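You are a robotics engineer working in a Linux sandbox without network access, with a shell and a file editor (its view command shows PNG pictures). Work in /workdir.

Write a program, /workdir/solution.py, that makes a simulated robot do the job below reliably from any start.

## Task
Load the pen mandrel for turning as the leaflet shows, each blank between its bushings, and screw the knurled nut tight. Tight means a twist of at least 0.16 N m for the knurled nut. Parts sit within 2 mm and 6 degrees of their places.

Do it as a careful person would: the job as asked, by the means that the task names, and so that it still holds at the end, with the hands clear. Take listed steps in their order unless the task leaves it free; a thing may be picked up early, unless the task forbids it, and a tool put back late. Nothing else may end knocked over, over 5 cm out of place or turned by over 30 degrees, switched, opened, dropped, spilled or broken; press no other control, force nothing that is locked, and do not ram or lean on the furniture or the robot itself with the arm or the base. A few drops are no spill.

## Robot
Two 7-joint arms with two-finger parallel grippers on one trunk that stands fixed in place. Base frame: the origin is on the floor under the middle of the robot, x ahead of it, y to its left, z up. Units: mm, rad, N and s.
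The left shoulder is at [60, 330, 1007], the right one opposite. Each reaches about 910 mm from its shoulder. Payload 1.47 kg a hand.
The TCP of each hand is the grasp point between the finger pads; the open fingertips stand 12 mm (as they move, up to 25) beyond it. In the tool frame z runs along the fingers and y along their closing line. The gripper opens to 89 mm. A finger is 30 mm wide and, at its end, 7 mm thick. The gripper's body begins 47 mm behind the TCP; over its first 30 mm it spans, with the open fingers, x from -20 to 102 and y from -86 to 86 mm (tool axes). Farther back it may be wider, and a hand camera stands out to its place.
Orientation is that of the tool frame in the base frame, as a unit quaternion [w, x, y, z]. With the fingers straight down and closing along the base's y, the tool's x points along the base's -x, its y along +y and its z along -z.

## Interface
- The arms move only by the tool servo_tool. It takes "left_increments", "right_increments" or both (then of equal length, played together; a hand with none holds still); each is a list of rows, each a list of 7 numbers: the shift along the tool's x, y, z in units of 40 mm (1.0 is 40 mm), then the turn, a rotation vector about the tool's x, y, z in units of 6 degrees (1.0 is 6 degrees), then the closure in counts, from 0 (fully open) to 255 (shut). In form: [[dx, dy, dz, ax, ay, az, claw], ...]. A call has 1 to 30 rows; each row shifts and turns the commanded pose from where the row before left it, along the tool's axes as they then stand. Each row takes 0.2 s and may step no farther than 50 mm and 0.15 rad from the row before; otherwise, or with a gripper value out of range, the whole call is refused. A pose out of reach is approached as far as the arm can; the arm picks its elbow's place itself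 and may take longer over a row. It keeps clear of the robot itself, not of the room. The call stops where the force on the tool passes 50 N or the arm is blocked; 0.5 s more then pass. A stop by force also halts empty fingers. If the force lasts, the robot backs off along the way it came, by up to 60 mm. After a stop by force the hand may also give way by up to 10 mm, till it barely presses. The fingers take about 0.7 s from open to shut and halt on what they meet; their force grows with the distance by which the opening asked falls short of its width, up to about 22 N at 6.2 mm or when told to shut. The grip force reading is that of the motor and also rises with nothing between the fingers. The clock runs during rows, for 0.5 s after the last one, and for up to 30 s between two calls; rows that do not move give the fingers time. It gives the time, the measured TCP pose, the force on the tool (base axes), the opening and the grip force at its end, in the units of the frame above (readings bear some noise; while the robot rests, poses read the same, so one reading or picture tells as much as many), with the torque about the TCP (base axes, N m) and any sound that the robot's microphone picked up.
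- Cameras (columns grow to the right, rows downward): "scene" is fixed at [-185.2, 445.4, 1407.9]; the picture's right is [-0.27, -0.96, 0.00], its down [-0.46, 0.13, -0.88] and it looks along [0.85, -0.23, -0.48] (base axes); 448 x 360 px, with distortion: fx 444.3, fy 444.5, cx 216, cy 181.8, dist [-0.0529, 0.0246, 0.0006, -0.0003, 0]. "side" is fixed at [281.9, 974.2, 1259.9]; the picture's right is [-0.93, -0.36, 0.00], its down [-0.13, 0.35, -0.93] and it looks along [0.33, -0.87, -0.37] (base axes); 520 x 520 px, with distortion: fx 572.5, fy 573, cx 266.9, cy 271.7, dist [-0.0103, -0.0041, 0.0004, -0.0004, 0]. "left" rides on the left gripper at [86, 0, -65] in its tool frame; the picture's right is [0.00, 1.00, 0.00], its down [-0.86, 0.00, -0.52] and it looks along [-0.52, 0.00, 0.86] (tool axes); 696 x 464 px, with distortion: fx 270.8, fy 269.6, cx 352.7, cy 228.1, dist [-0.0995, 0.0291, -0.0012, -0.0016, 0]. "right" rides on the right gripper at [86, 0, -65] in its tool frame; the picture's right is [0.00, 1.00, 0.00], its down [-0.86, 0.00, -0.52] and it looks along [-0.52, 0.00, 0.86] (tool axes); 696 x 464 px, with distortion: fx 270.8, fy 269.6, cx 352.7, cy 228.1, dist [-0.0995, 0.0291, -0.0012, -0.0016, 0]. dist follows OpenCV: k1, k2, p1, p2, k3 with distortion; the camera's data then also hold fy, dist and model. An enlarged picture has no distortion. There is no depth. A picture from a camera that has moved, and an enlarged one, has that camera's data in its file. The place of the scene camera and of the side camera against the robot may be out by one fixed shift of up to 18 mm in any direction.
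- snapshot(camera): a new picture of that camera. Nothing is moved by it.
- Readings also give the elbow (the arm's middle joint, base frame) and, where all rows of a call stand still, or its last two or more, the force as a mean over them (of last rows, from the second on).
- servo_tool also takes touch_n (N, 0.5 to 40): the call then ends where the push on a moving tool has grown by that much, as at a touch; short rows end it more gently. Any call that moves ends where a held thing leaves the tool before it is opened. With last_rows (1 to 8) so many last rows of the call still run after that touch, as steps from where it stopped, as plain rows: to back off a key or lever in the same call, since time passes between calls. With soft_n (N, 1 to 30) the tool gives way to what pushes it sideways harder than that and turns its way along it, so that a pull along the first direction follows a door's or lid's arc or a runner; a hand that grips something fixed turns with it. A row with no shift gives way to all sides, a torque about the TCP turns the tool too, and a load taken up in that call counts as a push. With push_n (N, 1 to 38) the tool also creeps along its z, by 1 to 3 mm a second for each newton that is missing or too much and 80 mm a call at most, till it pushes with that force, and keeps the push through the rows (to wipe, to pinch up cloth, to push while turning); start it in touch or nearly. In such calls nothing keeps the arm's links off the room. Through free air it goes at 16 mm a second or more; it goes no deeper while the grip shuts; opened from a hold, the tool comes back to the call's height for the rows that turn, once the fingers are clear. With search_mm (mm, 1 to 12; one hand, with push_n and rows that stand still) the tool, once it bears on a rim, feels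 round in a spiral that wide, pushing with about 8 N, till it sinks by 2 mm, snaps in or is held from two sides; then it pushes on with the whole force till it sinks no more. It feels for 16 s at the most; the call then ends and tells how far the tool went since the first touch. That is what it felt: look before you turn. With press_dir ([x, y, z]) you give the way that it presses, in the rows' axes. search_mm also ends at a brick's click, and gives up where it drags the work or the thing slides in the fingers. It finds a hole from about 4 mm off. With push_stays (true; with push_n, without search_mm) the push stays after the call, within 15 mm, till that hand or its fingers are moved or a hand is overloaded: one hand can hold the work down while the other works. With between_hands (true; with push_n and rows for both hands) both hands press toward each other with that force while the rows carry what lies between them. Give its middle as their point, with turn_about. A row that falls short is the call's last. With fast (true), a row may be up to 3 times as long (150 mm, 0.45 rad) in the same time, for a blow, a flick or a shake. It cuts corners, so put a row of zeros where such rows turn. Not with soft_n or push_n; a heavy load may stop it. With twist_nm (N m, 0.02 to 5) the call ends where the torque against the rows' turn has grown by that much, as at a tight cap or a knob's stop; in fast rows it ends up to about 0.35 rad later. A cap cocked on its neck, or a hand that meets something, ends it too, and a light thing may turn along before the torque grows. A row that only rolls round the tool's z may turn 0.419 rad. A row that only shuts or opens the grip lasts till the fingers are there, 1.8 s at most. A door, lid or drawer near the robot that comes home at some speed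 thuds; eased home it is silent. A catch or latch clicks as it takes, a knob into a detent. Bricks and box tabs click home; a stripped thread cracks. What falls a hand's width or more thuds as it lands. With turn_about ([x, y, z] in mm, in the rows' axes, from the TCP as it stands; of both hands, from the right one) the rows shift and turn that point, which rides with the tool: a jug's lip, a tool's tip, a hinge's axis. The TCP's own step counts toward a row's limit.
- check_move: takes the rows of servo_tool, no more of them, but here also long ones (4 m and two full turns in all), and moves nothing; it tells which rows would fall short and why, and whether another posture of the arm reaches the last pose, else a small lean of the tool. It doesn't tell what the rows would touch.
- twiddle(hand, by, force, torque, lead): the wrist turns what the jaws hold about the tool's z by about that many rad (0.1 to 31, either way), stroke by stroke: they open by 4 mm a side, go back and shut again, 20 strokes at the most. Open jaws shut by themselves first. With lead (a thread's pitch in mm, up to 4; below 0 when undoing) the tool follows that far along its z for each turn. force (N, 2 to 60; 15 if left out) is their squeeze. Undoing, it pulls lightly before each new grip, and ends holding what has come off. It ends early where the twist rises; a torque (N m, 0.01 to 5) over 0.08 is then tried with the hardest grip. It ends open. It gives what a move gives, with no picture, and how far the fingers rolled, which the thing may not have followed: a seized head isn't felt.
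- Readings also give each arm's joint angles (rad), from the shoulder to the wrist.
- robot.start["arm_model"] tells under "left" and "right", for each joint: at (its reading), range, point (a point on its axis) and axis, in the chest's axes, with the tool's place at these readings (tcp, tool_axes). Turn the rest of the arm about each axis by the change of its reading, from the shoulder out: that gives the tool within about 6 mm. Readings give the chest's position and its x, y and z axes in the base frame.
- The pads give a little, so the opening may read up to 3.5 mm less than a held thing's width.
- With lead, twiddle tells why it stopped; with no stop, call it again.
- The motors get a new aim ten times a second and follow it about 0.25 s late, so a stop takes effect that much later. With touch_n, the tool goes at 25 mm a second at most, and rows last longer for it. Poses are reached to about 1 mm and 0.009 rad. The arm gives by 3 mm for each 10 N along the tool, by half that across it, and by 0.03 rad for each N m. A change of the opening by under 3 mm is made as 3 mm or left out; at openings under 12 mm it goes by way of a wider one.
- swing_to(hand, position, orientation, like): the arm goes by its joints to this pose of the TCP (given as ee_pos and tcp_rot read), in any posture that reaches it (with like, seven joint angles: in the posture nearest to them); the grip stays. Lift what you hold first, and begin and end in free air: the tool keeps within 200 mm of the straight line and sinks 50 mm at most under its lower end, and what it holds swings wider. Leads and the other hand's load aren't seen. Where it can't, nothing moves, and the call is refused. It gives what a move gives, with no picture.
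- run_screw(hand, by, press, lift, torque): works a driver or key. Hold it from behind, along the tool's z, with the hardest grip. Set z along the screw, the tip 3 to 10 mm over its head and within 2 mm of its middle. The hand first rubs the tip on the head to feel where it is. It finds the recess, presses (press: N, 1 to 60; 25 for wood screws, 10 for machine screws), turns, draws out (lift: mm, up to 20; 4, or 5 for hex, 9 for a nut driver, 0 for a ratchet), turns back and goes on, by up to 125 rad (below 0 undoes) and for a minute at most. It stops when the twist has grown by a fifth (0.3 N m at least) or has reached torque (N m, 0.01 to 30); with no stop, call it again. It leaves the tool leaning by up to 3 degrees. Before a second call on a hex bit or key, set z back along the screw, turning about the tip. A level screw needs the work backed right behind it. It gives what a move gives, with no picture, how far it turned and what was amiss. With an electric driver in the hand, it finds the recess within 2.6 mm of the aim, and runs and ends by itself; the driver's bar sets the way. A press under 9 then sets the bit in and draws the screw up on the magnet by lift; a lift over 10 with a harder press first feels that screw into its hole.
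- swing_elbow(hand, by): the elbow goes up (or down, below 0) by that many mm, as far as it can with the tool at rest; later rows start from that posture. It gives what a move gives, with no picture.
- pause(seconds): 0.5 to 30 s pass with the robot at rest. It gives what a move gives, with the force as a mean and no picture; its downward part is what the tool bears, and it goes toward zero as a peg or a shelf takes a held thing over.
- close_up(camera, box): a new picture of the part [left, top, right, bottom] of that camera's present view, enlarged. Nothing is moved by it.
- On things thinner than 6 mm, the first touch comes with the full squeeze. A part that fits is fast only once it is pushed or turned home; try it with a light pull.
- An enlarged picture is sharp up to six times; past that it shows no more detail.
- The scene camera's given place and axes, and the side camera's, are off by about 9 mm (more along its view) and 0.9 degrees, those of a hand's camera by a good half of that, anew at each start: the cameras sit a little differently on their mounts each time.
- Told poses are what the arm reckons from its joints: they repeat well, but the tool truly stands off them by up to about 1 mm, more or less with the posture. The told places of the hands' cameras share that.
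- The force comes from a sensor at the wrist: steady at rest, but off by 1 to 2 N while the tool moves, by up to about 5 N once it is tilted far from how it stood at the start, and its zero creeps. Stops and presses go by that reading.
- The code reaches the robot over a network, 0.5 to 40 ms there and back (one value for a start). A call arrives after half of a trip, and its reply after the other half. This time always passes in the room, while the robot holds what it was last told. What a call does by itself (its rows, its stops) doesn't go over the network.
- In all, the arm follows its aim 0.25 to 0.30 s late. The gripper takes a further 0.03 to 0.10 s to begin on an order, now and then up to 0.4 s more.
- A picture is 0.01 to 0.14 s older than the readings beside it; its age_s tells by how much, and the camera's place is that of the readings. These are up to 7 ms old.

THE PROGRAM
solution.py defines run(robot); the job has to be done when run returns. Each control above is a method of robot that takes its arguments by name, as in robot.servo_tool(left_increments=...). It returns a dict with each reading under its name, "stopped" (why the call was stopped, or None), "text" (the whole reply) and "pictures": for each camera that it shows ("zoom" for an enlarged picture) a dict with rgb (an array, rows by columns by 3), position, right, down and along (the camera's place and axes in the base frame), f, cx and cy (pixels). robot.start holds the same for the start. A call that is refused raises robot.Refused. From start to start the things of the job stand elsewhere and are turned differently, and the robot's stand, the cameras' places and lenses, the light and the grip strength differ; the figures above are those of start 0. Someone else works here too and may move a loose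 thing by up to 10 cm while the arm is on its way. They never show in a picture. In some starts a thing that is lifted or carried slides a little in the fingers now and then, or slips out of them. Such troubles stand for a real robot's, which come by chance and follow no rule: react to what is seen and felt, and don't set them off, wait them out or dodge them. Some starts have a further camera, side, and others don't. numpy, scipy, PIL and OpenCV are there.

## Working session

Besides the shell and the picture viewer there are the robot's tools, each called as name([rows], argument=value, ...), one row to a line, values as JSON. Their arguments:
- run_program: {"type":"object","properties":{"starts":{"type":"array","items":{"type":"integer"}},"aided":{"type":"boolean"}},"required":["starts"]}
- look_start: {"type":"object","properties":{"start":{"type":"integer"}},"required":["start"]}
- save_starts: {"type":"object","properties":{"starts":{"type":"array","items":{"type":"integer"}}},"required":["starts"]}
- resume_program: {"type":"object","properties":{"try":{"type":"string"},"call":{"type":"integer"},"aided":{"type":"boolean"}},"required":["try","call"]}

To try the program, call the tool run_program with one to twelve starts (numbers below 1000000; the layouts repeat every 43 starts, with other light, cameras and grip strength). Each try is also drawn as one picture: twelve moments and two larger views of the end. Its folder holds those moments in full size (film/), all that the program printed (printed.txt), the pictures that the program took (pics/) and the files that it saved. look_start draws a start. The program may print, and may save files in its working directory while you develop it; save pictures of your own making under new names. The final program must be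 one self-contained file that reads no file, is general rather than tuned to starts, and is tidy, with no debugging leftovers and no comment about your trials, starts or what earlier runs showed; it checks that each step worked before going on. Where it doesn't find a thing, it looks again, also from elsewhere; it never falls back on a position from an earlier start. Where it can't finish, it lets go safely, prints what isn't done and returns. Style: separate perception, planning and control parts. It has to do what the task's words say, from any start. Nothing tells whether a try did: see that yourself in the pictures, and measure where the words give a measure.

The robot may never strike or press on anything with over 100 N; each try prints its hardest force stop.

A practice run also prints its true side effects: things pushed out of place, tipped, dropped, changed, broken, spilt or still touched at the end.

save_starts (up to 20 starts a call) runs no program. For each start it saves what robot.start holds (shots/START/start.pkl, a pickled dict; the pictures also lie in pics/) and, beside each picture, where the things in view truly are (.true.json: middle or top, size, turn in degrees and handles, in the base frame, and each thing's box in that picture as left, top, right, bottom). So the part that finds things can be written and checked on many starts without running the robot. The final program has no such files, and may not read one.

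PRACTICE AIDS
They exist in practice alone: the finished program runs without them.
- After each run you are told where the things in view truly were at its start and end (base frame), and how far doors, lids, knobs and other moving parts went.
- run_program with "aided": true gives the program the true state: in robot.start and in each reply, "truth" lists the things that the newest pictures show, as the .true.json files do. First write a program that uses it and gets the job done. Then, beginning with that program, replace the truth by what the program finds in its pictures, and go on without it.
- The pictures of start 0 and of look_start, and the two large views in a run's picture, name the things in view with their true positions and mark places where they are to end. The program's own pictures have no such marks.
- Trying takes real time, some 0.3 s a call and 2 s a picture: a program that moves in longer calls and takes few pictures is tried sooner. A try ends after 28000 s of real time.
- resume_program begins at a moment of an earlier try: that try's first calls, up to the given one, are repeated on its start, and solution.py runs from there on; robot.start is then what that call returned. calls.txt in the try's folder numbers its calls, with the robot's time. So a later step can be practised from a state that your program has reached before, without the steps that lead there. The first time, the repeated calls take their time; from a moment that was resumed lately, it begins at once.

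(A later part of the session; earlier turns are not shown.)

```bash
cd /workdir && wc -l src/*.py && cat dev/build.sh && cat src/00_head.py src/10_geometry.py src/20_models.py
```

```text
    18 src/00_head.py
   183 src/10_geometry.py
   344 src/20_models.py
   200 src/30_pictures.py
    80 src/32_mandrel.py
   111 src/34_bench.py
   181 src/36_parts.py
    71 src/38_checks.py
    68 src/40_kinematics.py
   132 src/42_grips.py
   259 src/44_planner.py
   160 src/50_control.py
   112 src/52_observer.py
   210 src/54_handler.py
   142 src/60_job.py
  2271 total
#!/bin/bash
# build.sh [extra files]: concatenates the sources
cd /workdir; cat src/*.py > dev/core.py; cat src/*.py "$@" > solution.py
"""Load a pen mandrel as its leaflet shows and screw the knurled nut tight.

The leaflet's order, from the collar up: spacer, steel bushing (step up), long blank,
brass bushing, short blank, black bushing (step down), spacer, knurled nut (boss down).

Sections: geometry, the kit and the hand as models, perception, planning, control, the job.
Units are mm, rad and N, in the robot's base frame unless a name says otherwise.
"""
from contextlib import contextmanager
from dataclasses import dataclass, field
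from functools import cached_property, lru_cache, reduce

import cv2
import numpy as np
from scipy import ndimage
from scipy.optimize import least_squares
from scipy.spatial import KDTree


# ======================================================================================
# Geometry
# ======================================================================================

EX, EY, UP = np.eye(3)
deg = np.radians


def unit(v):
    v = np.asarray(v, float)
    return v / np.linalg.norm(v, axis=-1, keepdims=True)


def wrap(angle, period=2 * np.pi):
    """The angle brought into -period/2 .. period/2."""
    return (angle + period / 2) % period - period / 2


def rotation(vector):
    return cv2.Rodrigues(np.asarray(vector, float))[0]


def rotation_vector(matrix):
    return cv2.Rodrigues(np.ascontiguousarray(matrix))[0].ravel()


def turn_between(a, b):
    return float(np.linalg.norm(rotation_vector(a.T @ b)))


def heading(azimuth):
    return np.array([np.cos(azimuth), np.sin(azimuth), 0.0])


def azimuth_of(v):
    return float(np.arctan2(v[1], v[0]))


def flat_distance(a, b):
    return float(np.hypot(a[0] - b[0], a[1] - b[1]))


def grid(*axes):
    """All combinations of the given values, one a row."""
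    return np.stack(np.meshgrid(*axes, indexing="ij"), -1).reshape(-1, len(axes)).astype(float)


def span(half, step):
    return np.arange(-np.floor(half / step), np.floor(half / step) + 0.5) * step


class Pose:
    """A place p and axes R (as columns)."""

    def __init__(self, p, R=None):
        self.p = np.array(p, float)
        self.R = np.eye(3) if R is None else np.array(R, float)

    def __matmul__(self, other):
        return Pose(self.p + self.R @ other.p, self.R @ other.R)

    def inverse(self):
        return Pose(-self.R.T @ self.p, self.R.T)

    def to_world(self, points):
        return np.asarray(points, float) @ self.R.T + self.p

    def to_local(self, points):
        return (np.asarray(points, float) - self.p) @ self.R

    def coordinates(self, points):
        """The points' local x, y and z, each as an array of its own."""
        flat = self.R.T @ np.reshape(points, (-1, 3)).T - (self.p @ self.R)[:, None]
        return flat.reshape(3, *np.shape(points)[:-1])

    def shifted(self, shift):
        return Pose(self.p + shift, self.R)

    def at_height(self, z):
        return Pose([self.p[0], self.p[1], z], self.R)

    def nudged(self, change, axes=np.eye(3)):
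        """Shifted by change[:3] and turned about its own origin by change[3:], both in `axes`."""
        return Pose(self.p + axes @ change[:3], rotation(axes @ change[3:]) @ self.R)

    def toward(self, other, share):
        return self.nudged(share * np.r_[other.p - self.p, rotation_vector(other.R @ self.R.T)])

    @property
    def yaw(self):
        return azimuth_of(self.R[:, 0])


FLIP = Pose([0, 0, 0], rotation(np.pi * EX))


def yawed(p, yaw):
    return Pose(p, rotation(yaw * UP))


def beyond(overs):
    """The signed distance from a solid, given how far the points lie beyond its faces in each direction."""
    return np.sqrt(sum(np.maximum(over, 0) ** 2 for over in overs)) + np.minimum(reduce(np.maximum, overs), 0)


class Box:
    def __init__(self, pose, half):
        self.pose, self.half = pose, np.array(half, float)

    @classmethod
    def between(cls, low, high):
        low, high = np.minimum(low, high), np.maximum(low, high)
        return cls(Pose((low + high) / 2), (high - low) / 2)

    def placed(self, pose):
        return Box(pose @ self.pose, self.half)

    def distance(self, points):
        """Signed distance of the points from the surface."""
        return beyond([np.abs(along) - half for along, half in zip(self.pose.coordinates(points), self.half)])

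    def hides(self, points, eye):
        """Which of the points have this box between themselves and the eye."""
        start = self.pose.to_local(eye)
        way = self.pose.to_local(points) - start + 1e-9
        a, b = (-self.half - start) / way, (self.half - start) / way
        enter, leave = np.minimum(a, b).max(-1), np.maximum(a, b).min(-1)
        return (enter < leave) & (leave > 0) & (enter < 1)

    def surface(self, step):
        ticks = [np.linspace(-h, h, int(np.ceil(2 * h / step)) + 1) for h in self.half]
        points = grid(*ticks)
        return self.pose.to_world(points[(np.abs(points) > self.half - 1e-6).any(1)])


class Cylinder:
    """Round about the z axis of its pose, which lies in its middle."""

    def __init__(self, pose, radius, half_length):
        self.pose, self.half = pose, np.array([radius, radius, half_length], float)

    def placed(self, pose):
        return Cylinder(pose @ self.pose, self.half[0], self.half[2])

    def distance(self, points):
        x, y, z = self.pose.coordinates(points)
        return beyond([np.sqrt(x * x + y * y) - self.half[0], np.abs(z) - self.half[2]])


def circle(radius, z, count, centre=(0, 0)):
    """Points on a level circle, and their tangents."""
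    a = (np.arange(count) + 0.5) * 2 * np.pi / count
    points = np.stack([centre[0] + radius * np.cos(a), centre[1] + radius * np.sin(a), np.full(count, z)], 1)
    return points, np.stack([-np.sin(a), np.cos(a), np.zeros(count)], 1)


def segment(a, b, count):
    """Points on a straight line, and their tangents."""
    a, b = np.array(a, float), np.array(b, float)
    share = (np.arange(count)[:, None] + 0.5) / count
    return a + share * (b - a), np.tile(unit(b - a), (count, 1))


def rectangle(half_x, half_y, z, step):
    corners = [(half_x, half_y, z), (-half_x, half_y, z), (-half_x, -half_y, z), (half_x, -half_y, z)]
    return joined(segment(a, b, max(2, round(np.linalg.norm(np.subtract(a, b)) / step)))
                  for a, b in zip(corners, corners[1:] + corners[:1]))


def flanks(radius, z0, z1, eye, count):
    """The two outlines of an upright cylinder as seen from the eye."""
    distance = np.hypot(eye[0], eye[1])
    if distance < 1.5 * radius:
        return np.zeros((0, 3)), np.zeros((0, 3))
    ends = [radius * heading(azimuth_of(eye) + side * np.arccos(radius / distance)) for side in (-1, 1)]
    return joined(segment(end + z0 * UP, end + z1 * UP, count) for end in ends)


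def joined(curves):
    points, tangents = zip(*curves)
    return np.concatenate(points), np.concatenate(tangents)


# ======================================================================================
# Models: the kit and the hand
# ======================================================================================

BENCH_HEIGHT = 730.0    # only where the search begins; heights are then taken from the mandrel


class Shade:
    """Ranges of lightness, warmth and yellowness, all measured against the colour of the bench."""
    SOFTNESS = np.array([0.25, 0.04, 0.035], np.float32)

    def __init__(self, *ranges):
        self.ranges = np.array(ranges, np.float32)

    def match(self, tones):
        """From 0 to 1, how well the tones fit any of the ranges."""
        return np.max([np.clip(1 + np.minimum(tones - low, high - tones) / self.SOFTNESS, 0, 1).prod(-1)
                       for low, high in self.ranges.transpose(0, 2, 1)], axis=0)


BLUE = Shade([(-0.9, 0.6), (-0.06, 0.04), (-0.03, 0.03)])
DARK_WOOD = Shade([(-0.6, 0.7), (0.24, 0.38), (-0.03, 0.06)])
ORANGE_WOOD = Shade([(-0.4, 1.0), (0.33, 0.58), (0.04, 0.25)], [(0.45, 1.2), (0.2, 0.5), (0.02, 0.3)])
PALE_WOOD = Shade([(-0.7, 0.7), (0.28, 0.40), (0.06, 0.13)])
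RED_WOOD = Shade([(-1.6, 0.2), (0.22, 0.60), (-0.80, -0.12)])
WHITE = Shade([(-0.05, 1.2), (0.10, 0.20), (-0.04, 0.04)])
PAPER = Shade([(0.0, 1.2), (0.11, 0.26), (-0.05, 0.05)])
STEEL = Shade([(-0.45, 0.9), (0.12, 0.25), (-0.05, 0.03)])
BLACK = Shade([(-2.5, -0.6), (0.06, 0.27), (-0.06, 0.04)], [(-0.6, -0.25), (0.08, 0.19), (-0.05, 0.03)])
BRASS = Shade([(-1.6, 1.0), (0.25, 1.2), (0.19, 1.5)], [(0.55, 1.2), (0.14, 0.22), (0.05, 1.0)])


@dataclass(frozen=True, eq=False)
class Kind:
    """A kind of part. Its frame lies in its middle, with z pointing up once it is on the mandrel."""
    name: str
    shade: Shade
    barrels: tuple      # (radius or half width, from z, to z), z from the lower end
    bore: float
    rims: tuple         # (radius, z) of the circles that show as edges
    band: tuple         # (from z, to z) of the stretch that the fingers hold and that the stack bears on
    square: bool = False
    reversible: bool = True

    @property
    def length(self):
        return self.barrels[-1][2]

    @property
    def radius(self):
        return max(barrel[0] for barrel in self.barrels)

    @property
    def diagonal(self):
        return float(np.hypot(self.length, 2 * self.radius))

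    def level(self, z):
        """A height above the lower end as a z in the part's frame."""
        return z - self.length / 2

    def solid(self):
        if self.square:
            return Box(Pose([0, 0, 0]), [self.radius, self.radius, self.length / 2])
        return Cylinder(Pose([0, 0, 0]), self.radius, self.length / 2)

    def contains(self, points, skin=0.25):
        r, z = np.hypot(points[..., 0], points[..., 1]), points[..., 2] + self.length / 2
        across = np.abs(points[..., :2]).max(-1) if self.square else r
        inside = np.zeros(r.shape, bool)
        for radius, z0, z1 in self.barrels:
            inside |= (across < radius - skin) & (z > z0 + skin) & (z < z1 - skin)
        return inside & (r > self.bore + skin)

    def unhidden(self, points, eye):
        steps = np.geomspace(0.5, self.length + 2 * self.radius, 28)[:, None, None]
        return ~self.contains(points + steps * unit(eye - points)).any(0)

    def skin(self, eye):
        """Points on the surface that shows from the eye, in the part's frame."""
        rings = []
        for radius, z0, z1 in self.barrels:
            around = rectangle(radius, radius, 0, 5.0)[0] if self.square else circle(radius, 0, 20)[0]
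            rings += [around + self.level(z) * UP for z in np.arange(z0 + 1, z1, 4.0 if self.square else 2.0)]
            rings += [circle((radius + self.bore) / 2, self.level(z), 20)[0] for z in (z0, z1)]
        points = np.vstack(rings)
        return points[self.unhidden(points, eye)]

    def half_height(self, axis_rise):
        """How far its middle lies above its lowest point when its axis has that upward component."""
        across = np.sqrt(max(0.0, 1 - axis_rise ** 2))
        return max(radius * across - axis_rise * self.level(z) for radius, *ends in self.barrels for z in ends)

    def edges(self, eye, step):
        """Points and tangents of the edges that show from the eye, in the part's frame."""
        curves = [circle(r, self.level(z), max(10, round(2 * np.pi * r / step))) for r, z in self.rims]
        for radius, z0, z1 in self.barrels:
            z0, z1, count = self.level(z0), self.level(z1), max(2, round((z1 - z0) / step))
            if self.square:
                curves += [rectangle(radius, radius, z, step) for z in (z0, z1)]
                curves += [segment((x, y, z0), (x, y, z1), count) for x, y in grid([-radius, radius], [-radius, radius])]
            else:
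                curves.append(flanks(radius, z0, z1, eye, count))
        points, tangents = joined(curves)
        seen = self.unhidden(points, eye)
        return points[seen], tangents[seen]


SPACER = Kind("spacer", WHITE, ((7.5, 0, 14),), 4.2,
              ((7.5, 0.3), (7.5, 13.7), (4.2, 0.7), (4.2, 13.3)), (0, 14))
STEEL_BUSHING = Kind("steel bushing", STEEL, ((7, 0, 12), (5.7, 12, 17), (5.1, 17, 19)), 4.3,
                     ((7, 0.3), (7, 11.6), (5.1, 19), (4.45, 19), (4.3, 0.4)), (0, 12), reversible=False)
BRASS_BUSHING = Kind("brass bushing", BRASS, ((5.1, 0, 2), (5.7, 2, 7), (8.5, 7, 19), (5.7, 19, 24), (5.1, 24, 26)), 4.3,
                     ((5.1, 0), (4.45, 0), (8.5, 7.4), (8.5, 18.6), (5.1, 26), (4.45, 26)), (7, 19))
BLACK_BUSHING = Kind("black bushing", BLACK, ((5.1, 0, 2), (5.7, 2, 7), (8, 7, 19)), 4.3,
                     ((5.1, 0), (4.45, 0), (8, 7.3), (8, 18.7), (4.3, 18.6)), (7, 19), reversible=False)
LONG_BLANK = Kind("long blank", RED_WOOD, ((11, 0, 58),), 6.1, ((6.4, 0), (6.05, 0.3), (6.05, 57.7), (6.4, 58)), (0, 58), square=True)
SHORT_BLANK = Kind("short blank", PALE_WOOD, ((11, 0, 48),), 6.1, ((6.4, 0), (6.05, 0.3), (6.05, 47.7), (6.4, 48)), (0, 48), square=True)
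NUT = Kind("knurled nut", BRASS, ((7.5, 0, 4), (12.8, 4, 15)), 4.3,
           ((7.5, 0), (4.3, 0), (12.1, 4), (12.8, 4.8), (12.8, 14.2), (12.1, 15), (4.35, 15)), (4, 15), reversible=False)

STACK = (SPACER, STEEL_BUSHING, LONG_BLANK, BRASS_BUSHING, SHORT_BLANK, BLACK_BUSHING, SPACER, NUT)
KINDS = tuple(dict.fromkeys(STACK))


class Mandrel:
    """Its frame lies on the base's top, under the rod, with x along the base's long side."""
    BASE = (60.0, 40.0)
    BASE_THICKNESS = 18.0
    SCREWS = grid([-48, 48], [-28, 28], [0])
    SCREW_RADIUS = 4.0
    FLANGE = (16.0, 4.0)
    COLLAR = (11.0, 16.0)
    ROD_RADIUS = 4.0
    TIP = (3.0, 193.4)
    PITCH = 1.25
    LANDMARKS = np.vstack([SCREWS, [0, 0, TIP[1]]])

    @classmethod
    def edges(cls, eye, step):
        curves = [rectangle(*cls.BASE, -0.5, 3 * step), circle(*cls.FLANGE, round(50 / step)), circle(*cls.TIP, round(40 / step))]
        curves += [circle(cls.SCREW_RADIUS, 0, round(25 / step), screw[:2]) for screw in cls.SCREWS]
        return joined(curves)


class RodTip:
    """The rod's flat end, in a frame at its middle."""

    @staticmethod
    def edges(eye, step):
        return circle(Mandrel.TIP[0], 0, 48)


@dataclass(frozen=True, eq=False)
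class Slab:
    """A kind of oblong fixture. Its frame lies in the middle of its top."""
    shade: Shade
    half: tuple
    height: float
    pegs: tuple = ()
    peg_radius: float = 0.0
    PEG_HEIGHT = 11.0

    def edges(self, eye, step):
        pegs = [circle(self.peg_radius, self.PEG_HEIGHT, 10, peg) for peg in self.pegs]
        return joined([rectangle(*self.half, -0.5, 3 * step)] + pegs)

    def body(self):
        return Box(Pose(-self.height / 2 * UP), [*self.half, self.height / 2])

    def solids(self):
        return [self.body()] + [upright_cylinder(np.r_[peg, 0], self.peg_radius, self.PEG_HEIGHT) for peg in self.pegs]


BUSHING_BOARD = Slab(DARK_WOOD, (73.0, 48.0), 15.0, tuple(grid([-50, 0, 50], [-26, 26])), 3.2)
BLANK_STAND = Slab(DARK_WOOD, (58.0, 30.0), 15.0, tuple(grid([-30, 30], [0])), 4.5)
KIT_TRAY = Slab(ORANGE_WOOD, (105.0, 145.0), 36.0)


class Leaflet:
    """Its frame lies in the middle of its foot, with y pointing behind it."""
    HALF_WIDTH, LENGTH, LEAN = 210.0, 282.0, deg(20)

    @classmethod
    def solids(cls):
        sheet = Box(Pose([0, 10, cls.LENGTH / 2]), [cls.HALF_WIDTH + 15, 14, cls.LENGTH / 2 + 5])
        return [sheet.placed(Pose([0, 0, 0], rotation(-cls.LEAN * EX))), Box(Pose([0, 145, 130]), [cls.HALF_WIDTH + 15, 60, 135])]


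class Wall:
    """Its frame lies on its face, with x pointing into it."""

    @staticmethod
    def solids():
        return [Box(Pose([200, 0, 0]), [200, 2000, 2000])]


@dataclass(eq=False)
class Fixture:
    model: object
    pose: Pose

    def solids(self):
        return [solid.placed(self.pose) for solid in self.model.solids()]


@dataclass(eq=False)
class Part:
    kind: Kind
    pose: Pose

    @property
    def axis(self):
        return self.pose.R[:, 2]

    @property
    def lean(self):
        return float(np.arccos(np.clip(self.axis[2], -1, 1)))

    def solid(self):
        return self.kind.solid().placed(self.pose)


def upright_cylinder(foot, radius, height):
    return Cylinder(Pose(foot + height / 2 * UP), radius, height / 2)


@dataclass
class Scene:
    """What is known of the bench."""
    mandrel: Pose
    fixtures: list = field(default_factory=list)    # boards, tray and leaflet
    parts: list = field(default_factory=list)       # the loose parts
    bare: np.ndarray = None                         # places where the bench is bare
    loaded: int = 0                                 # how many parts of STACK are on the rod

    @property
    def bench(self):
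        return self.mandrel.p[2] - Mandrel.BASE_THICKNESS

    @property
    def tip(self):
        return self.mandrel.to_world(Mandrel.LANDMARKS[-1])

    def seat(self, index):
        """The pose of STACK[index] on the loaded mandrel."""
        kind = STACK[index]
        below = Mandrel.COLLAR[1] + sum(other.band[1] - other.band[0] for other in STACK[:index])
        return self.mandrel.shifted((below - kind.level(0 if kind is NUT else kind.band[0])) * UP)

    def goal(self):
        """Where the next part is to be let go: on its seat, but the nut on the rod's end."""
        seat = self.seat(self.loaded)
        return seat.at_height(self.tip[2] + NUT.length / 2) if STACK[self.loaded] is NUT else seat

    def base(self):
        half = Mandrel.BASE_THICKNESS / 2
        return Box(self.mandrel.shifted(-half * UP), [*Mandrel.BASE, half])

    def rod_blinds(self):
        """Boxes round the rod and what is on it."""
        boxes = [Box.between([-6, -6, 0], [6, 6, Mandrel.TIP[1] + 2]).placed(self.mandrel)]
        for index, kind in enumerate(STACK[:self.loaded]):
            boxes.append(Box(self.seat(index), np.add([kind.radius, kind.radius, kind.length / 2], 1.5)))
        return boxes

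    def floors(self, point, reach):
        """The heights of the surfaces within reach of the point on which a part may rest."""
        boxes = [self.base()] + [fixture.solids()[0] for fixture in self.fixtures if isinstance(fixture.model, Slab)]
        gaps = [float((np.abs(box.pose.to_local(point)) - box.half)[:2].max()) for box in boxes]
        heights = [box.pose.p[2] + box.half[2] for box, gap in zip(boxes, gaps) if gap < reach]
        return sorted(set(heights + [self.bench] * (min(gaps) > -reach)))

    def fixed_solids(self):
        """All but the loose parts; the bench comes first."""
        foot = self.mandrel.p
        solids = [Box(Pose([foot[0], foot[1], self.bench - 100]), [1500, 1500, 100]), self.base()]
        solids += [upright_cylinder(foot, *size) for size in (Mandrel.FLANGE, Mandrel.COLLAR, (Mandrel.ROD_RADIUS, Mandrel.TIP[1]))]
        solids += [Part(STACK[index], self.seat(index)).solid() for index in range(self.loaded)]
        return solids + [solid for fixture in self.fixtures for solid in fixture.solids()]

    def solids(self, without=None):
        return self.fixed_solids() + [part.solid() for part in self.parts if part is not without]


FULL_OPENING = 88.8
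FINGER_HALF_WIDTH = 15.0
CAMERA_IN_TOOL = Pose([86, 0, -65], np.array([[0, 1, 0], [-0.857, 0, -0.515], [-0.515, 0, 0.857]]).T)


def fingertip_reach(opening):
    """How far the fingertips stand beyond the TCP; they swing on 55 mm links."""
    sideways = 35.5 - (FULL_OPENING - opening) / 2
    return float(np.sqrt(55.0 ** 2 - sideways ** 2) - 30.0)


def finger_boxes(opening):
    """Pads, their backs and the linkage, in the tool frame."""
    tip, gap, boxes = fingertip_reach(opening), opening / 2, []
    for side in (-1, 1):
        knuckle, elbow = np.array([0, side * (gap + 11), tip - 49]), np.array([0, side * (51 + 0.75 * gap), tip - 76 - 0.3 * gap])
        link = Pose((knuckle + elbow) / 2, rotation(np.arctan2(*(elbow - knuckle)[:0:-1]) * EX))
        boxes += [Box.between([-15, side * gap, tip - 40], [15, side * (gap + 7), tip]),
                  Box.between([-8.5, side * (gap + 7), tip - 45], [8.5, side * (gap + 13.5), tip - 8]),
                  Box.between([-16, side * (gap + 3), -50], [16, side * (gap + 18), tip - 38]),
                  Box(link, [8, np.linalg.norm(elbow - knuckle) / 2 + 3, 8])]
    return boxes


class Fingers:
    """The edges of the fingers that the hand's camera sees at that opening, in the tool frame."""

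    def __init__(self, opening):
        self.gap, self.tip = opening / 2, fingertip_reach(opening)
        self.landmarks = grid([-FINGER_HALF_WIDTH, FINGER_HALF_WIDTH], [0], [self.tip])

    def edges(self, eye, step):
        lines = (((15, 6.7, -37), (15, 6.7, -3), 24), ((14.5, 2.2, -0.9), (14.5, 6, -0.9), 8), ((11, 0, -0.3), (-11, 0, -0.3), 16),
                 ((-15.9, 0, -4), (-15.9, 0, -34), 16), ((15, 2.2, -38.6), (15, 6, -38.6), 8))
        origin = np.array([0, self.gap, self.tip])
        return joined(segment((origin + a) * [1, side, 1], (origin + b) * [1, side, 1], count) for a, b, count in lines for side in (-1, 1))


def body_points():
    """Points on the gripper's tapering body, in the tool frame."""
    rings = [Box.between([-18, -48, -48], [18, 48, -47]).surface(8.0), Box.between([-59, -17, -122], [-34, 17, -86]).surface(7.0),
             Box.between([-14, 38, -195], [14, 55, -160]).surface(8.0)]
    for z in np.arange(-52.0, -170.0, -8.0):
        half_x, half_y, corner = (np.interp(-z, [50, 85, 160], sizes) for sizes in ([22, 28, 38], [54, 54, 41], [10, 16, 34]))
        around = circle(1.0, 0, 40)[0]
        flat = rectangle(half_x - corner, half_y - corner, 0, 7.0)[0]
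        rings.append(np.sign(around) * [half_x - corner, half_y - corner, 0] + corner * around + z * UP)
        rings.append(flat + corner * np.sign(flat) * (np.abs(flat) > np.array([half_x, half_y, corner + 1]) - corner - 1e-6) + z * UP)
    return np.vstack(rings)


CAMERA_BOXES = (Box(Pose([96, 0, -84], rotation(deg(-28) * EY)), [14, 12, 13]),
                Box(Pose([60, 0, -109], rotation(deg(-33) * EY)), [30, 10, 6]))


def facing(azimuth, tilt):
    """Tool axes with the camera's side toward the azimuth and the fingers swung from straight down toward it."""
    return rotation(azimuth * UP) @ rotation(-tilt * EY) @ np.diag([1.0, -1.0, -1.0])
```

```bash
cd /workdir && cat src/54_handler.py src/60_job.py
```

```text
class Handler:
    """Takes parts, and puts them on the bench or the rod. Each skill begins and ends at the height of travel."""
    TORQUE = 0.24   # N m, half as much again as the nut needs

    def __init__(self, arm, planner):
        self.arm, self.planner, self.scene = arm, planner, planner.scene
        self.hold, self.tip = None, planner.scene.tip

    @property
    def held_pose(self):
        return self.arm.pose @ self.hold.pose

    def check_hold(self):
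        if self.hold and self.arm.opening < self.hold.width - 5:
            name, self.hold = self.hold.kind.name, None
            raise Trouble(f"the {name} slipped out of the fingers")

    def go(self, *waypoints, **options):
        """A move that is not meant to meet anything."""
        arrived = self.arm.move(*waypoints, **options)
        self.check_hold()
        if not arrived:
            raise Trouble(f"the hand was held up: {self.arm.reply['stopped'] or 'out of reach'}")

    def touch_down(self, depth, force, step=2.0):
        """Straight down by that much at most; True if something was touched."""
        arrived = self.arm.move(self.arm.aim.shifted(-depth * UP), step=step, touch_n=force)
        self.check_hold()
        return not arrived

    @contextmanager
    def visit(self, stance):
        """Down the stance's way, and back up it afterwards, whatever has happened."""
        arm = self.arm
        arrived = arm.travel(stance.way[0], stance.joints)
        self.check_hold()
        if not arrived:
            self.planner.failures.append(stance.tool)
            raise Trouble("the arm found no way there")
        try:
            if stance.way[1:]:
                self.go(*stance.way[1:], step=30)
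            yield
        finally:
            over = arm.aim.at_height(max(stance.way[-1].p[2], arm.aim.p[2]))
            for _ in range(3):
                if arm.move(over, *stance.way[-2::-1], step=30):
                    break
        self.check_hold()

    def let_go(self, opening):
        self.hold = None
        self.arm.set_opening(opening)

    def look_at_hold(self, also=None):
        """Measures how the part now sits between the fingers, in a picture that takes in the point `also`."""
        arm, kind, expected = self.arm, self.hold.kind, self.held_pose
        middle = expected.p if also is None else (expected.p + also) / 2
        picture = arm.look_at(middle, kind.diagonal + 24 + (0 if also is None else kind.radius + 14))
        self.hold = Hold(kind, arm.pose.inverse() @ between_fingers(kind, expected, arm.pose, picture), self.hold.width)
        return picture

    # ---- the bench

    def take(self, part, stance):
        """Lifts the part; False if it rests otherwise than was thought, its pose then brought up to date."""
        arm, kind, planned = self.arm, part.kind, Part(part.kind, stance.part_pose)
        arm.set_opening(stance.opening)
        with self.visit(stance):
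            self.go(stance.tool.shifted((kind.length + 25) * UP))
            picture = arm.look_at(planned.pose.p, kind.diagonal + 30)
            seen = resting(planned, picture, 6)
            other_way = Sighting(None, 0.0) if kind.reversible else resting(overturned(planned), picture, 6)
            if max(seen.score, other_way.score) < 0.2:
                raise Trouble(f"the {kind.name} is no longer where it was")
            if other_way.score > 1.15 * seen.score:
                part.pose = other_way.part.pose
                return False
            part.pose = seen.part.pose
            tool = stance.hold.tool_for(part.pose)
            if np.linalg.norm(tool.p - stance.tool.p) > 4 or turn_between(tool.R, stance.tool.R) > deg(8):
                return False
            self.grasp(part, Stance(stance.hold, tool, stance.opening, stance.cost))
            self.scene.parts.remove(part)
            self.go(arm.aim.shifted(20 * UP), step=5)
        return True

    def grasp(self, part, stance):
        arm, width, over = self.arm, stance.hold.width, part.kind.length + 5
        arm.settle(stance.tool.shifted(over * UP))
        if self.touch_down(over, 4, step=5):
            if arm.pose.p[2] > stance.tool.p[2] + 4.5:
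                self.planner.failures.append(stance.tool)
                raise Trouble(f"the fingers met something on their way to the {part.kind.name}")
            arm.move(arm.aim.shifted(UP))
        arm.set_opening(width + 4)
        arm.set_opening(0)
        if not width - 3.5 < arm.opening < width + 2:
            self.planner.failures.append(stance.tool)
            arm.set_opening(max(stance.opening, arm.opening + 5))
            raise Trouble(f"the fingers did not close on the {part.kind.name}")
        self.hold = Hold(part.kind, arm.pose.inverse() @ part.pose, width)

    def set_down(self, stance):
        """Leaves the held part on the bench."""
        arm, kind, target = self.arm, self.hold.kind, stance.part_pose
        with self.visit(stance):
            self.go(stance.tool.shifted(40 * UP))
            self.look_at_hold()
            tool = self.hold.tool_for(target)
            self.go(tool.shifted(35 * UP), tool.shifted(12 * UP), step=15)
            self.touch_down(20 + stance.drop, 3)
            self.let_go(stance.opening)
            self.scene.parts.append(Part(kind, target.shifted(-stance.drop * UP)))

    # ---- the rod

    def over_tip(self, stance, height, back=0.0):
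        """The stance's tool pose shifted till the part's lower end is that high over the rod and that far toward the hand."""
        lower_end = stance.part_pose.to_world([0, 0, -stance.hold.kind.length / 2])
        return stance.tool.shifted(self.tip + height * UP - back * heading(hand_azimuth(stance.tool)) - lower_end)

    def line_up(self, stance):
        """Brings the part upright just over the rod, by sight; gives the stance for the hold as it now is."""
        scene, kind = self.scene, self.hold.kind
        spin = stance.part_pose.yaw - scene.mandrel.yaw
        for _ in range(3):
            self.go(self.over_tip(stance, 10, kind.radius + 14))
            tip, score = find_tip(self.look_at_hold(also=self.tip), scene.mandrel, 4.0)
            self.tip = tip if score > 0.5 else self.tip
            stance = self.planner.seating(self.hold, spin, scene.solids())
            if stance is None:
                raise Trouble(f"the {kind.name} has slid too far in the fingers")
            if turn_between(stance.tool.R, self.arm.pose.R) < deg(3):
                break
        self.go(self.over_tip(stance, 12))
        self.arm.settle(self.over_tip(stance, 4))
        self.check_hold()
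        return stance

    def over_goal(self):
        return self.held_pose.p[2] - self.scene.goal().p[2]

    def feel_down(self):
        self.arm.feel_down(6)
        self.check_hold()

    def enter(self):
        """Down onto the rod's end; True if the rod has gone into the bore."""
        if self.touch_down(13, 4):
            self.feel_down()
        lower_end = self.held_pose.to_world([0, 0, -self.hold.kind.length / 2])
        if self.hold.kind is NUT:
            return flat_distance(lower_end, self.tip) < 2.5 and -6 < lower_end[2] - self.tip[2] < 7
        return lower_end[2] < self.tip[2] - 6

    def thread(self, stance):
        """Slips the held part over the rod, down to its seat, and lets go; the nut is left on the rod's end."""
        with self.visit(stance):
            for _ in range(3):
                stance = self.line_up(stance)
                if self.enter():
                    break
                self.go(self.arm.aim.shifted(15 * UP), step=10)
            else:
                raise Trouble(f"the {self.hold.kind.name} does not go onto the rod")
            if self.hold.kind is not NUT:
                self.slide_down(stance.drop)
            self.let_go(stance.opening)

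    def slide_down(self, drop):
        """Along the rod till the part is `drop` over its seat, or home."""
        arm, free = self.arm, self.over_goal() - (drop or 12)
        if free > 2:
            arm.move(arm.aim.shifted(-free * UP), step=15, soft_n=3)
            arm.aim = Pose(arm.pose.p, arm.aim.R)
            self.check_hold()
        if not drop and self.over_goal() > 1:
            self.touch_down(self.over_goal() + 4, 5)
            if self.over_goal() > 2:
                self.feel_down()

    def reseat(self, part, stance):
        """Takes hold of a part that is caught on the rod, and works it home."""
        self.arm.set_opening(stance.opening)
        with self.visit(stance):
            self.go(stance.tool.shifted((part.kind.length + 15) * UP))
            self.grasp(part, stance)
            self.feel_down()
            self.let_go(stance.opening)

    def tighten(self, stance):
        """Turns the nut down till the twist has risen to the torque twice running."""
        arm, stops = self.arm, 0
        tool = stance.tool.shifted((self.tip - self.scene.tip))
        arm.set_opening(stance.opening)
        with self.visit(stance):
            arm.settle(tool.shifted(25 * UP))
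            if self.touch_down(25, 4, step=5):
                raise Trouble("the fingers met something on their way to the nut")
            for _ in range(8):
                stopped = arm.call("twiddle", by=20, lead=Mandrel.PITCH, torque=self.TORQUE)["stopped"] or ""
                stops = stops + 1 if "torque asked" in stopped else 0
                if stops == 2 or "hold nothing" in stopped:
                    break
            arm.set_opening(stance.opening)
        if stops < 2:
            raise Trouble("the nut does not come tight")


# ======================================================================================
# The job
# ======================================================================================

class Job:
    SETBACKS = 16   # how many steps may go wrong before the job is given up
    CAUGHT = 3.2    # a part that shows this much higher than those below it did is not home

    def __init__(self, robot):
        self.robot = robot
        self.arms = [Arm(robot, side) for side in ("left", "right")]
        self.observer = self.handler = self.planner = self.scene = None
        self.heights = [0.0]    # how far over their seats the collar and the loaded parts showed

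    def park(self, first, second):
        """Parks the first arm; if the second is in its way, that one too."""
        if not first.park():
            second.park()
            first.park()

    def mandrel_guesses(self):
        """Where the mandrel may be: by the first pictures, then by each hand's look round."""
        yield from spot_mandrel([Picture(shot) for shot in self.robot.start["pictures"].values()])
        for arm, idle in (self.arms, self.arms[::-1]):
            self.park(idle, arm)
            yield from spot_mandrel(Observer(arm).look_round())

    def set_out(self):
        """Finds the mandrel, and picks the arm that is nearer to it."""
        for guess in self.mandrel_guesses():
            arm, idle = sorted(self.arms, key=lambda arm: flat_distance(arm.chain.shoulder, guess.p))
            self.park(idle, arm)
            self.observer = Observer(arm)
            mandrel = self.observer.measure_mandrel(guess)
            if mandrel:
                self.scene = Scene(mandrel)
                self.planner = Planner(arm.chain, self.scene)
                self.handler = Handler(arm, self.planner)
                return
        raise Trouble("the mandrel was not found")

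    def load(self):
        """Loads part after part; after a setback it first takes stock."""
        self.observer.survey(self.planner)
        setbacks, upset = 0, False
        while self.scene.loaded < len(STACK):
            try:
                if not (upset and self.take_stock()):
                    self.fetch()
                self.finish()
                self.scene.loaded, upset = self.scene.loaded + 1, False
            except Trouble:
                setbacks, upset = setbacks + 1, True
                if setbacks > self.SETBACKS:
                    raise

    def take_stock(self):
        """Empties the hand and looks again; True if the next part turns out to be on the rod."""
        self.empty_hand()
        if self.observer.next_on_rod(self.planner) is not None:
            return True
        self.observer.survey(self.planner)
        return False

    def empty_hand(self):
        hold = self.handler and self.handler.hold
        if hold:
            stance = self.planner.setting_down(hold, self.scene.solids(), 0.0) or self.planner.dumping(hold)
            if stance is None:
                raise Trouble(f"there is no room to put the {hold.kind.name} down")
            self.handler.set_down(stance)

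    def next_transfer(self):
        """The part to take next and the plan for it; of two alike, the one nearer to the rod."""
        kind = STACK[self.scene.loaded]
        parts = [part for part in self.scene.parts if part.kind is kind]
        for part in sorted(parts, key=lambda part: flat_distance(part.pose.p, self.scene.tip)):
            if not self.observer.confirm(self.planner, part):
                self.scene.parts.remove(part)
                continue
            transfer = self.planner.transfer(part)
            if transfer:
                return part, transfer
        raise Trouble(f"the {kind.name} cannot be {'taken where it lies' if parts else 'found'}")

    def fetch(self):
        """Brings the next part onto the rod, if need be by way of better places on the bench."""
        for _ in range(8):
            part, transfer = self.next_transfer()
            if self.handler.take(part, transfer.taking):
                if transfer.threads:
                    return self.handler.thread(transfer.placing)
                self.handler.set_down(transfer.placing)
        raise Trouble(f"the {STACK[self.scene.loaded].name} cannot be got into a good hold")

    def on_rod(self):
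        """The next part as it shows on the rod, and how far it is from home."""
        scene, kind, height = self.scene, STACK[self.scene.loaded], self.observer.next_on_rod(self.planner)
        if height is None:
            raise Trouble(f"the {kind.name} is not on the rod")
        gap = height - np.median(self.heights)
        self.heights += [height] * int(gap < self.CAUGHT)
        return Part(kind, scene.seat(scene.loaded).shifted(gap * UP)), gap

    def finish(self):
        """Sees to it that the part on the rod is home, and the nut tight."""
        part, gap = self.on_rod()
        if part.kind is NUT or gap >= self.CAUGHT:
            stance = (self.planner.turning if part.kind is NUT else self.planner.regripping)(part)
            if stance is None:
                raise Trouble(f"the {part.kind.name} cannot be reached on the rod")
            if part.kind is NUT:
                self.handler.tighten(stance)
            else:
                self.handler.reseat(part, stance)
            if self.on_rod()[1] > self.CAUGHT + 1:
                raise Trouble(f"the {part.kind.name} does not go home")

    def report(self, reason):
        left = STACK[self.scene.loaded if self.scene else 0:]
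        print(f"Not done: {reason}. Still to be fitted: {', '.join(kind.name for kind in left)}.")

    def retire(self):
        """Leaves nothing in the hand, and both hands clear of the work."""
        for step in [self.empty_hand] + [arm.park for arm in self.arms]:
            try:
                step()
            except (Trouble, self.robot.Refused) as trouble:
                print(f"Not cleared away: {trouble}.")


def run(robot):
    job = Job(robot)
    try:
        job.set_out()
        job.load()
        print("The mandrel is loaded and its nut is tight.")
    except (Trouble, robot.Refused) as trouble:
        job.report(trouble)
    job.retire()
```

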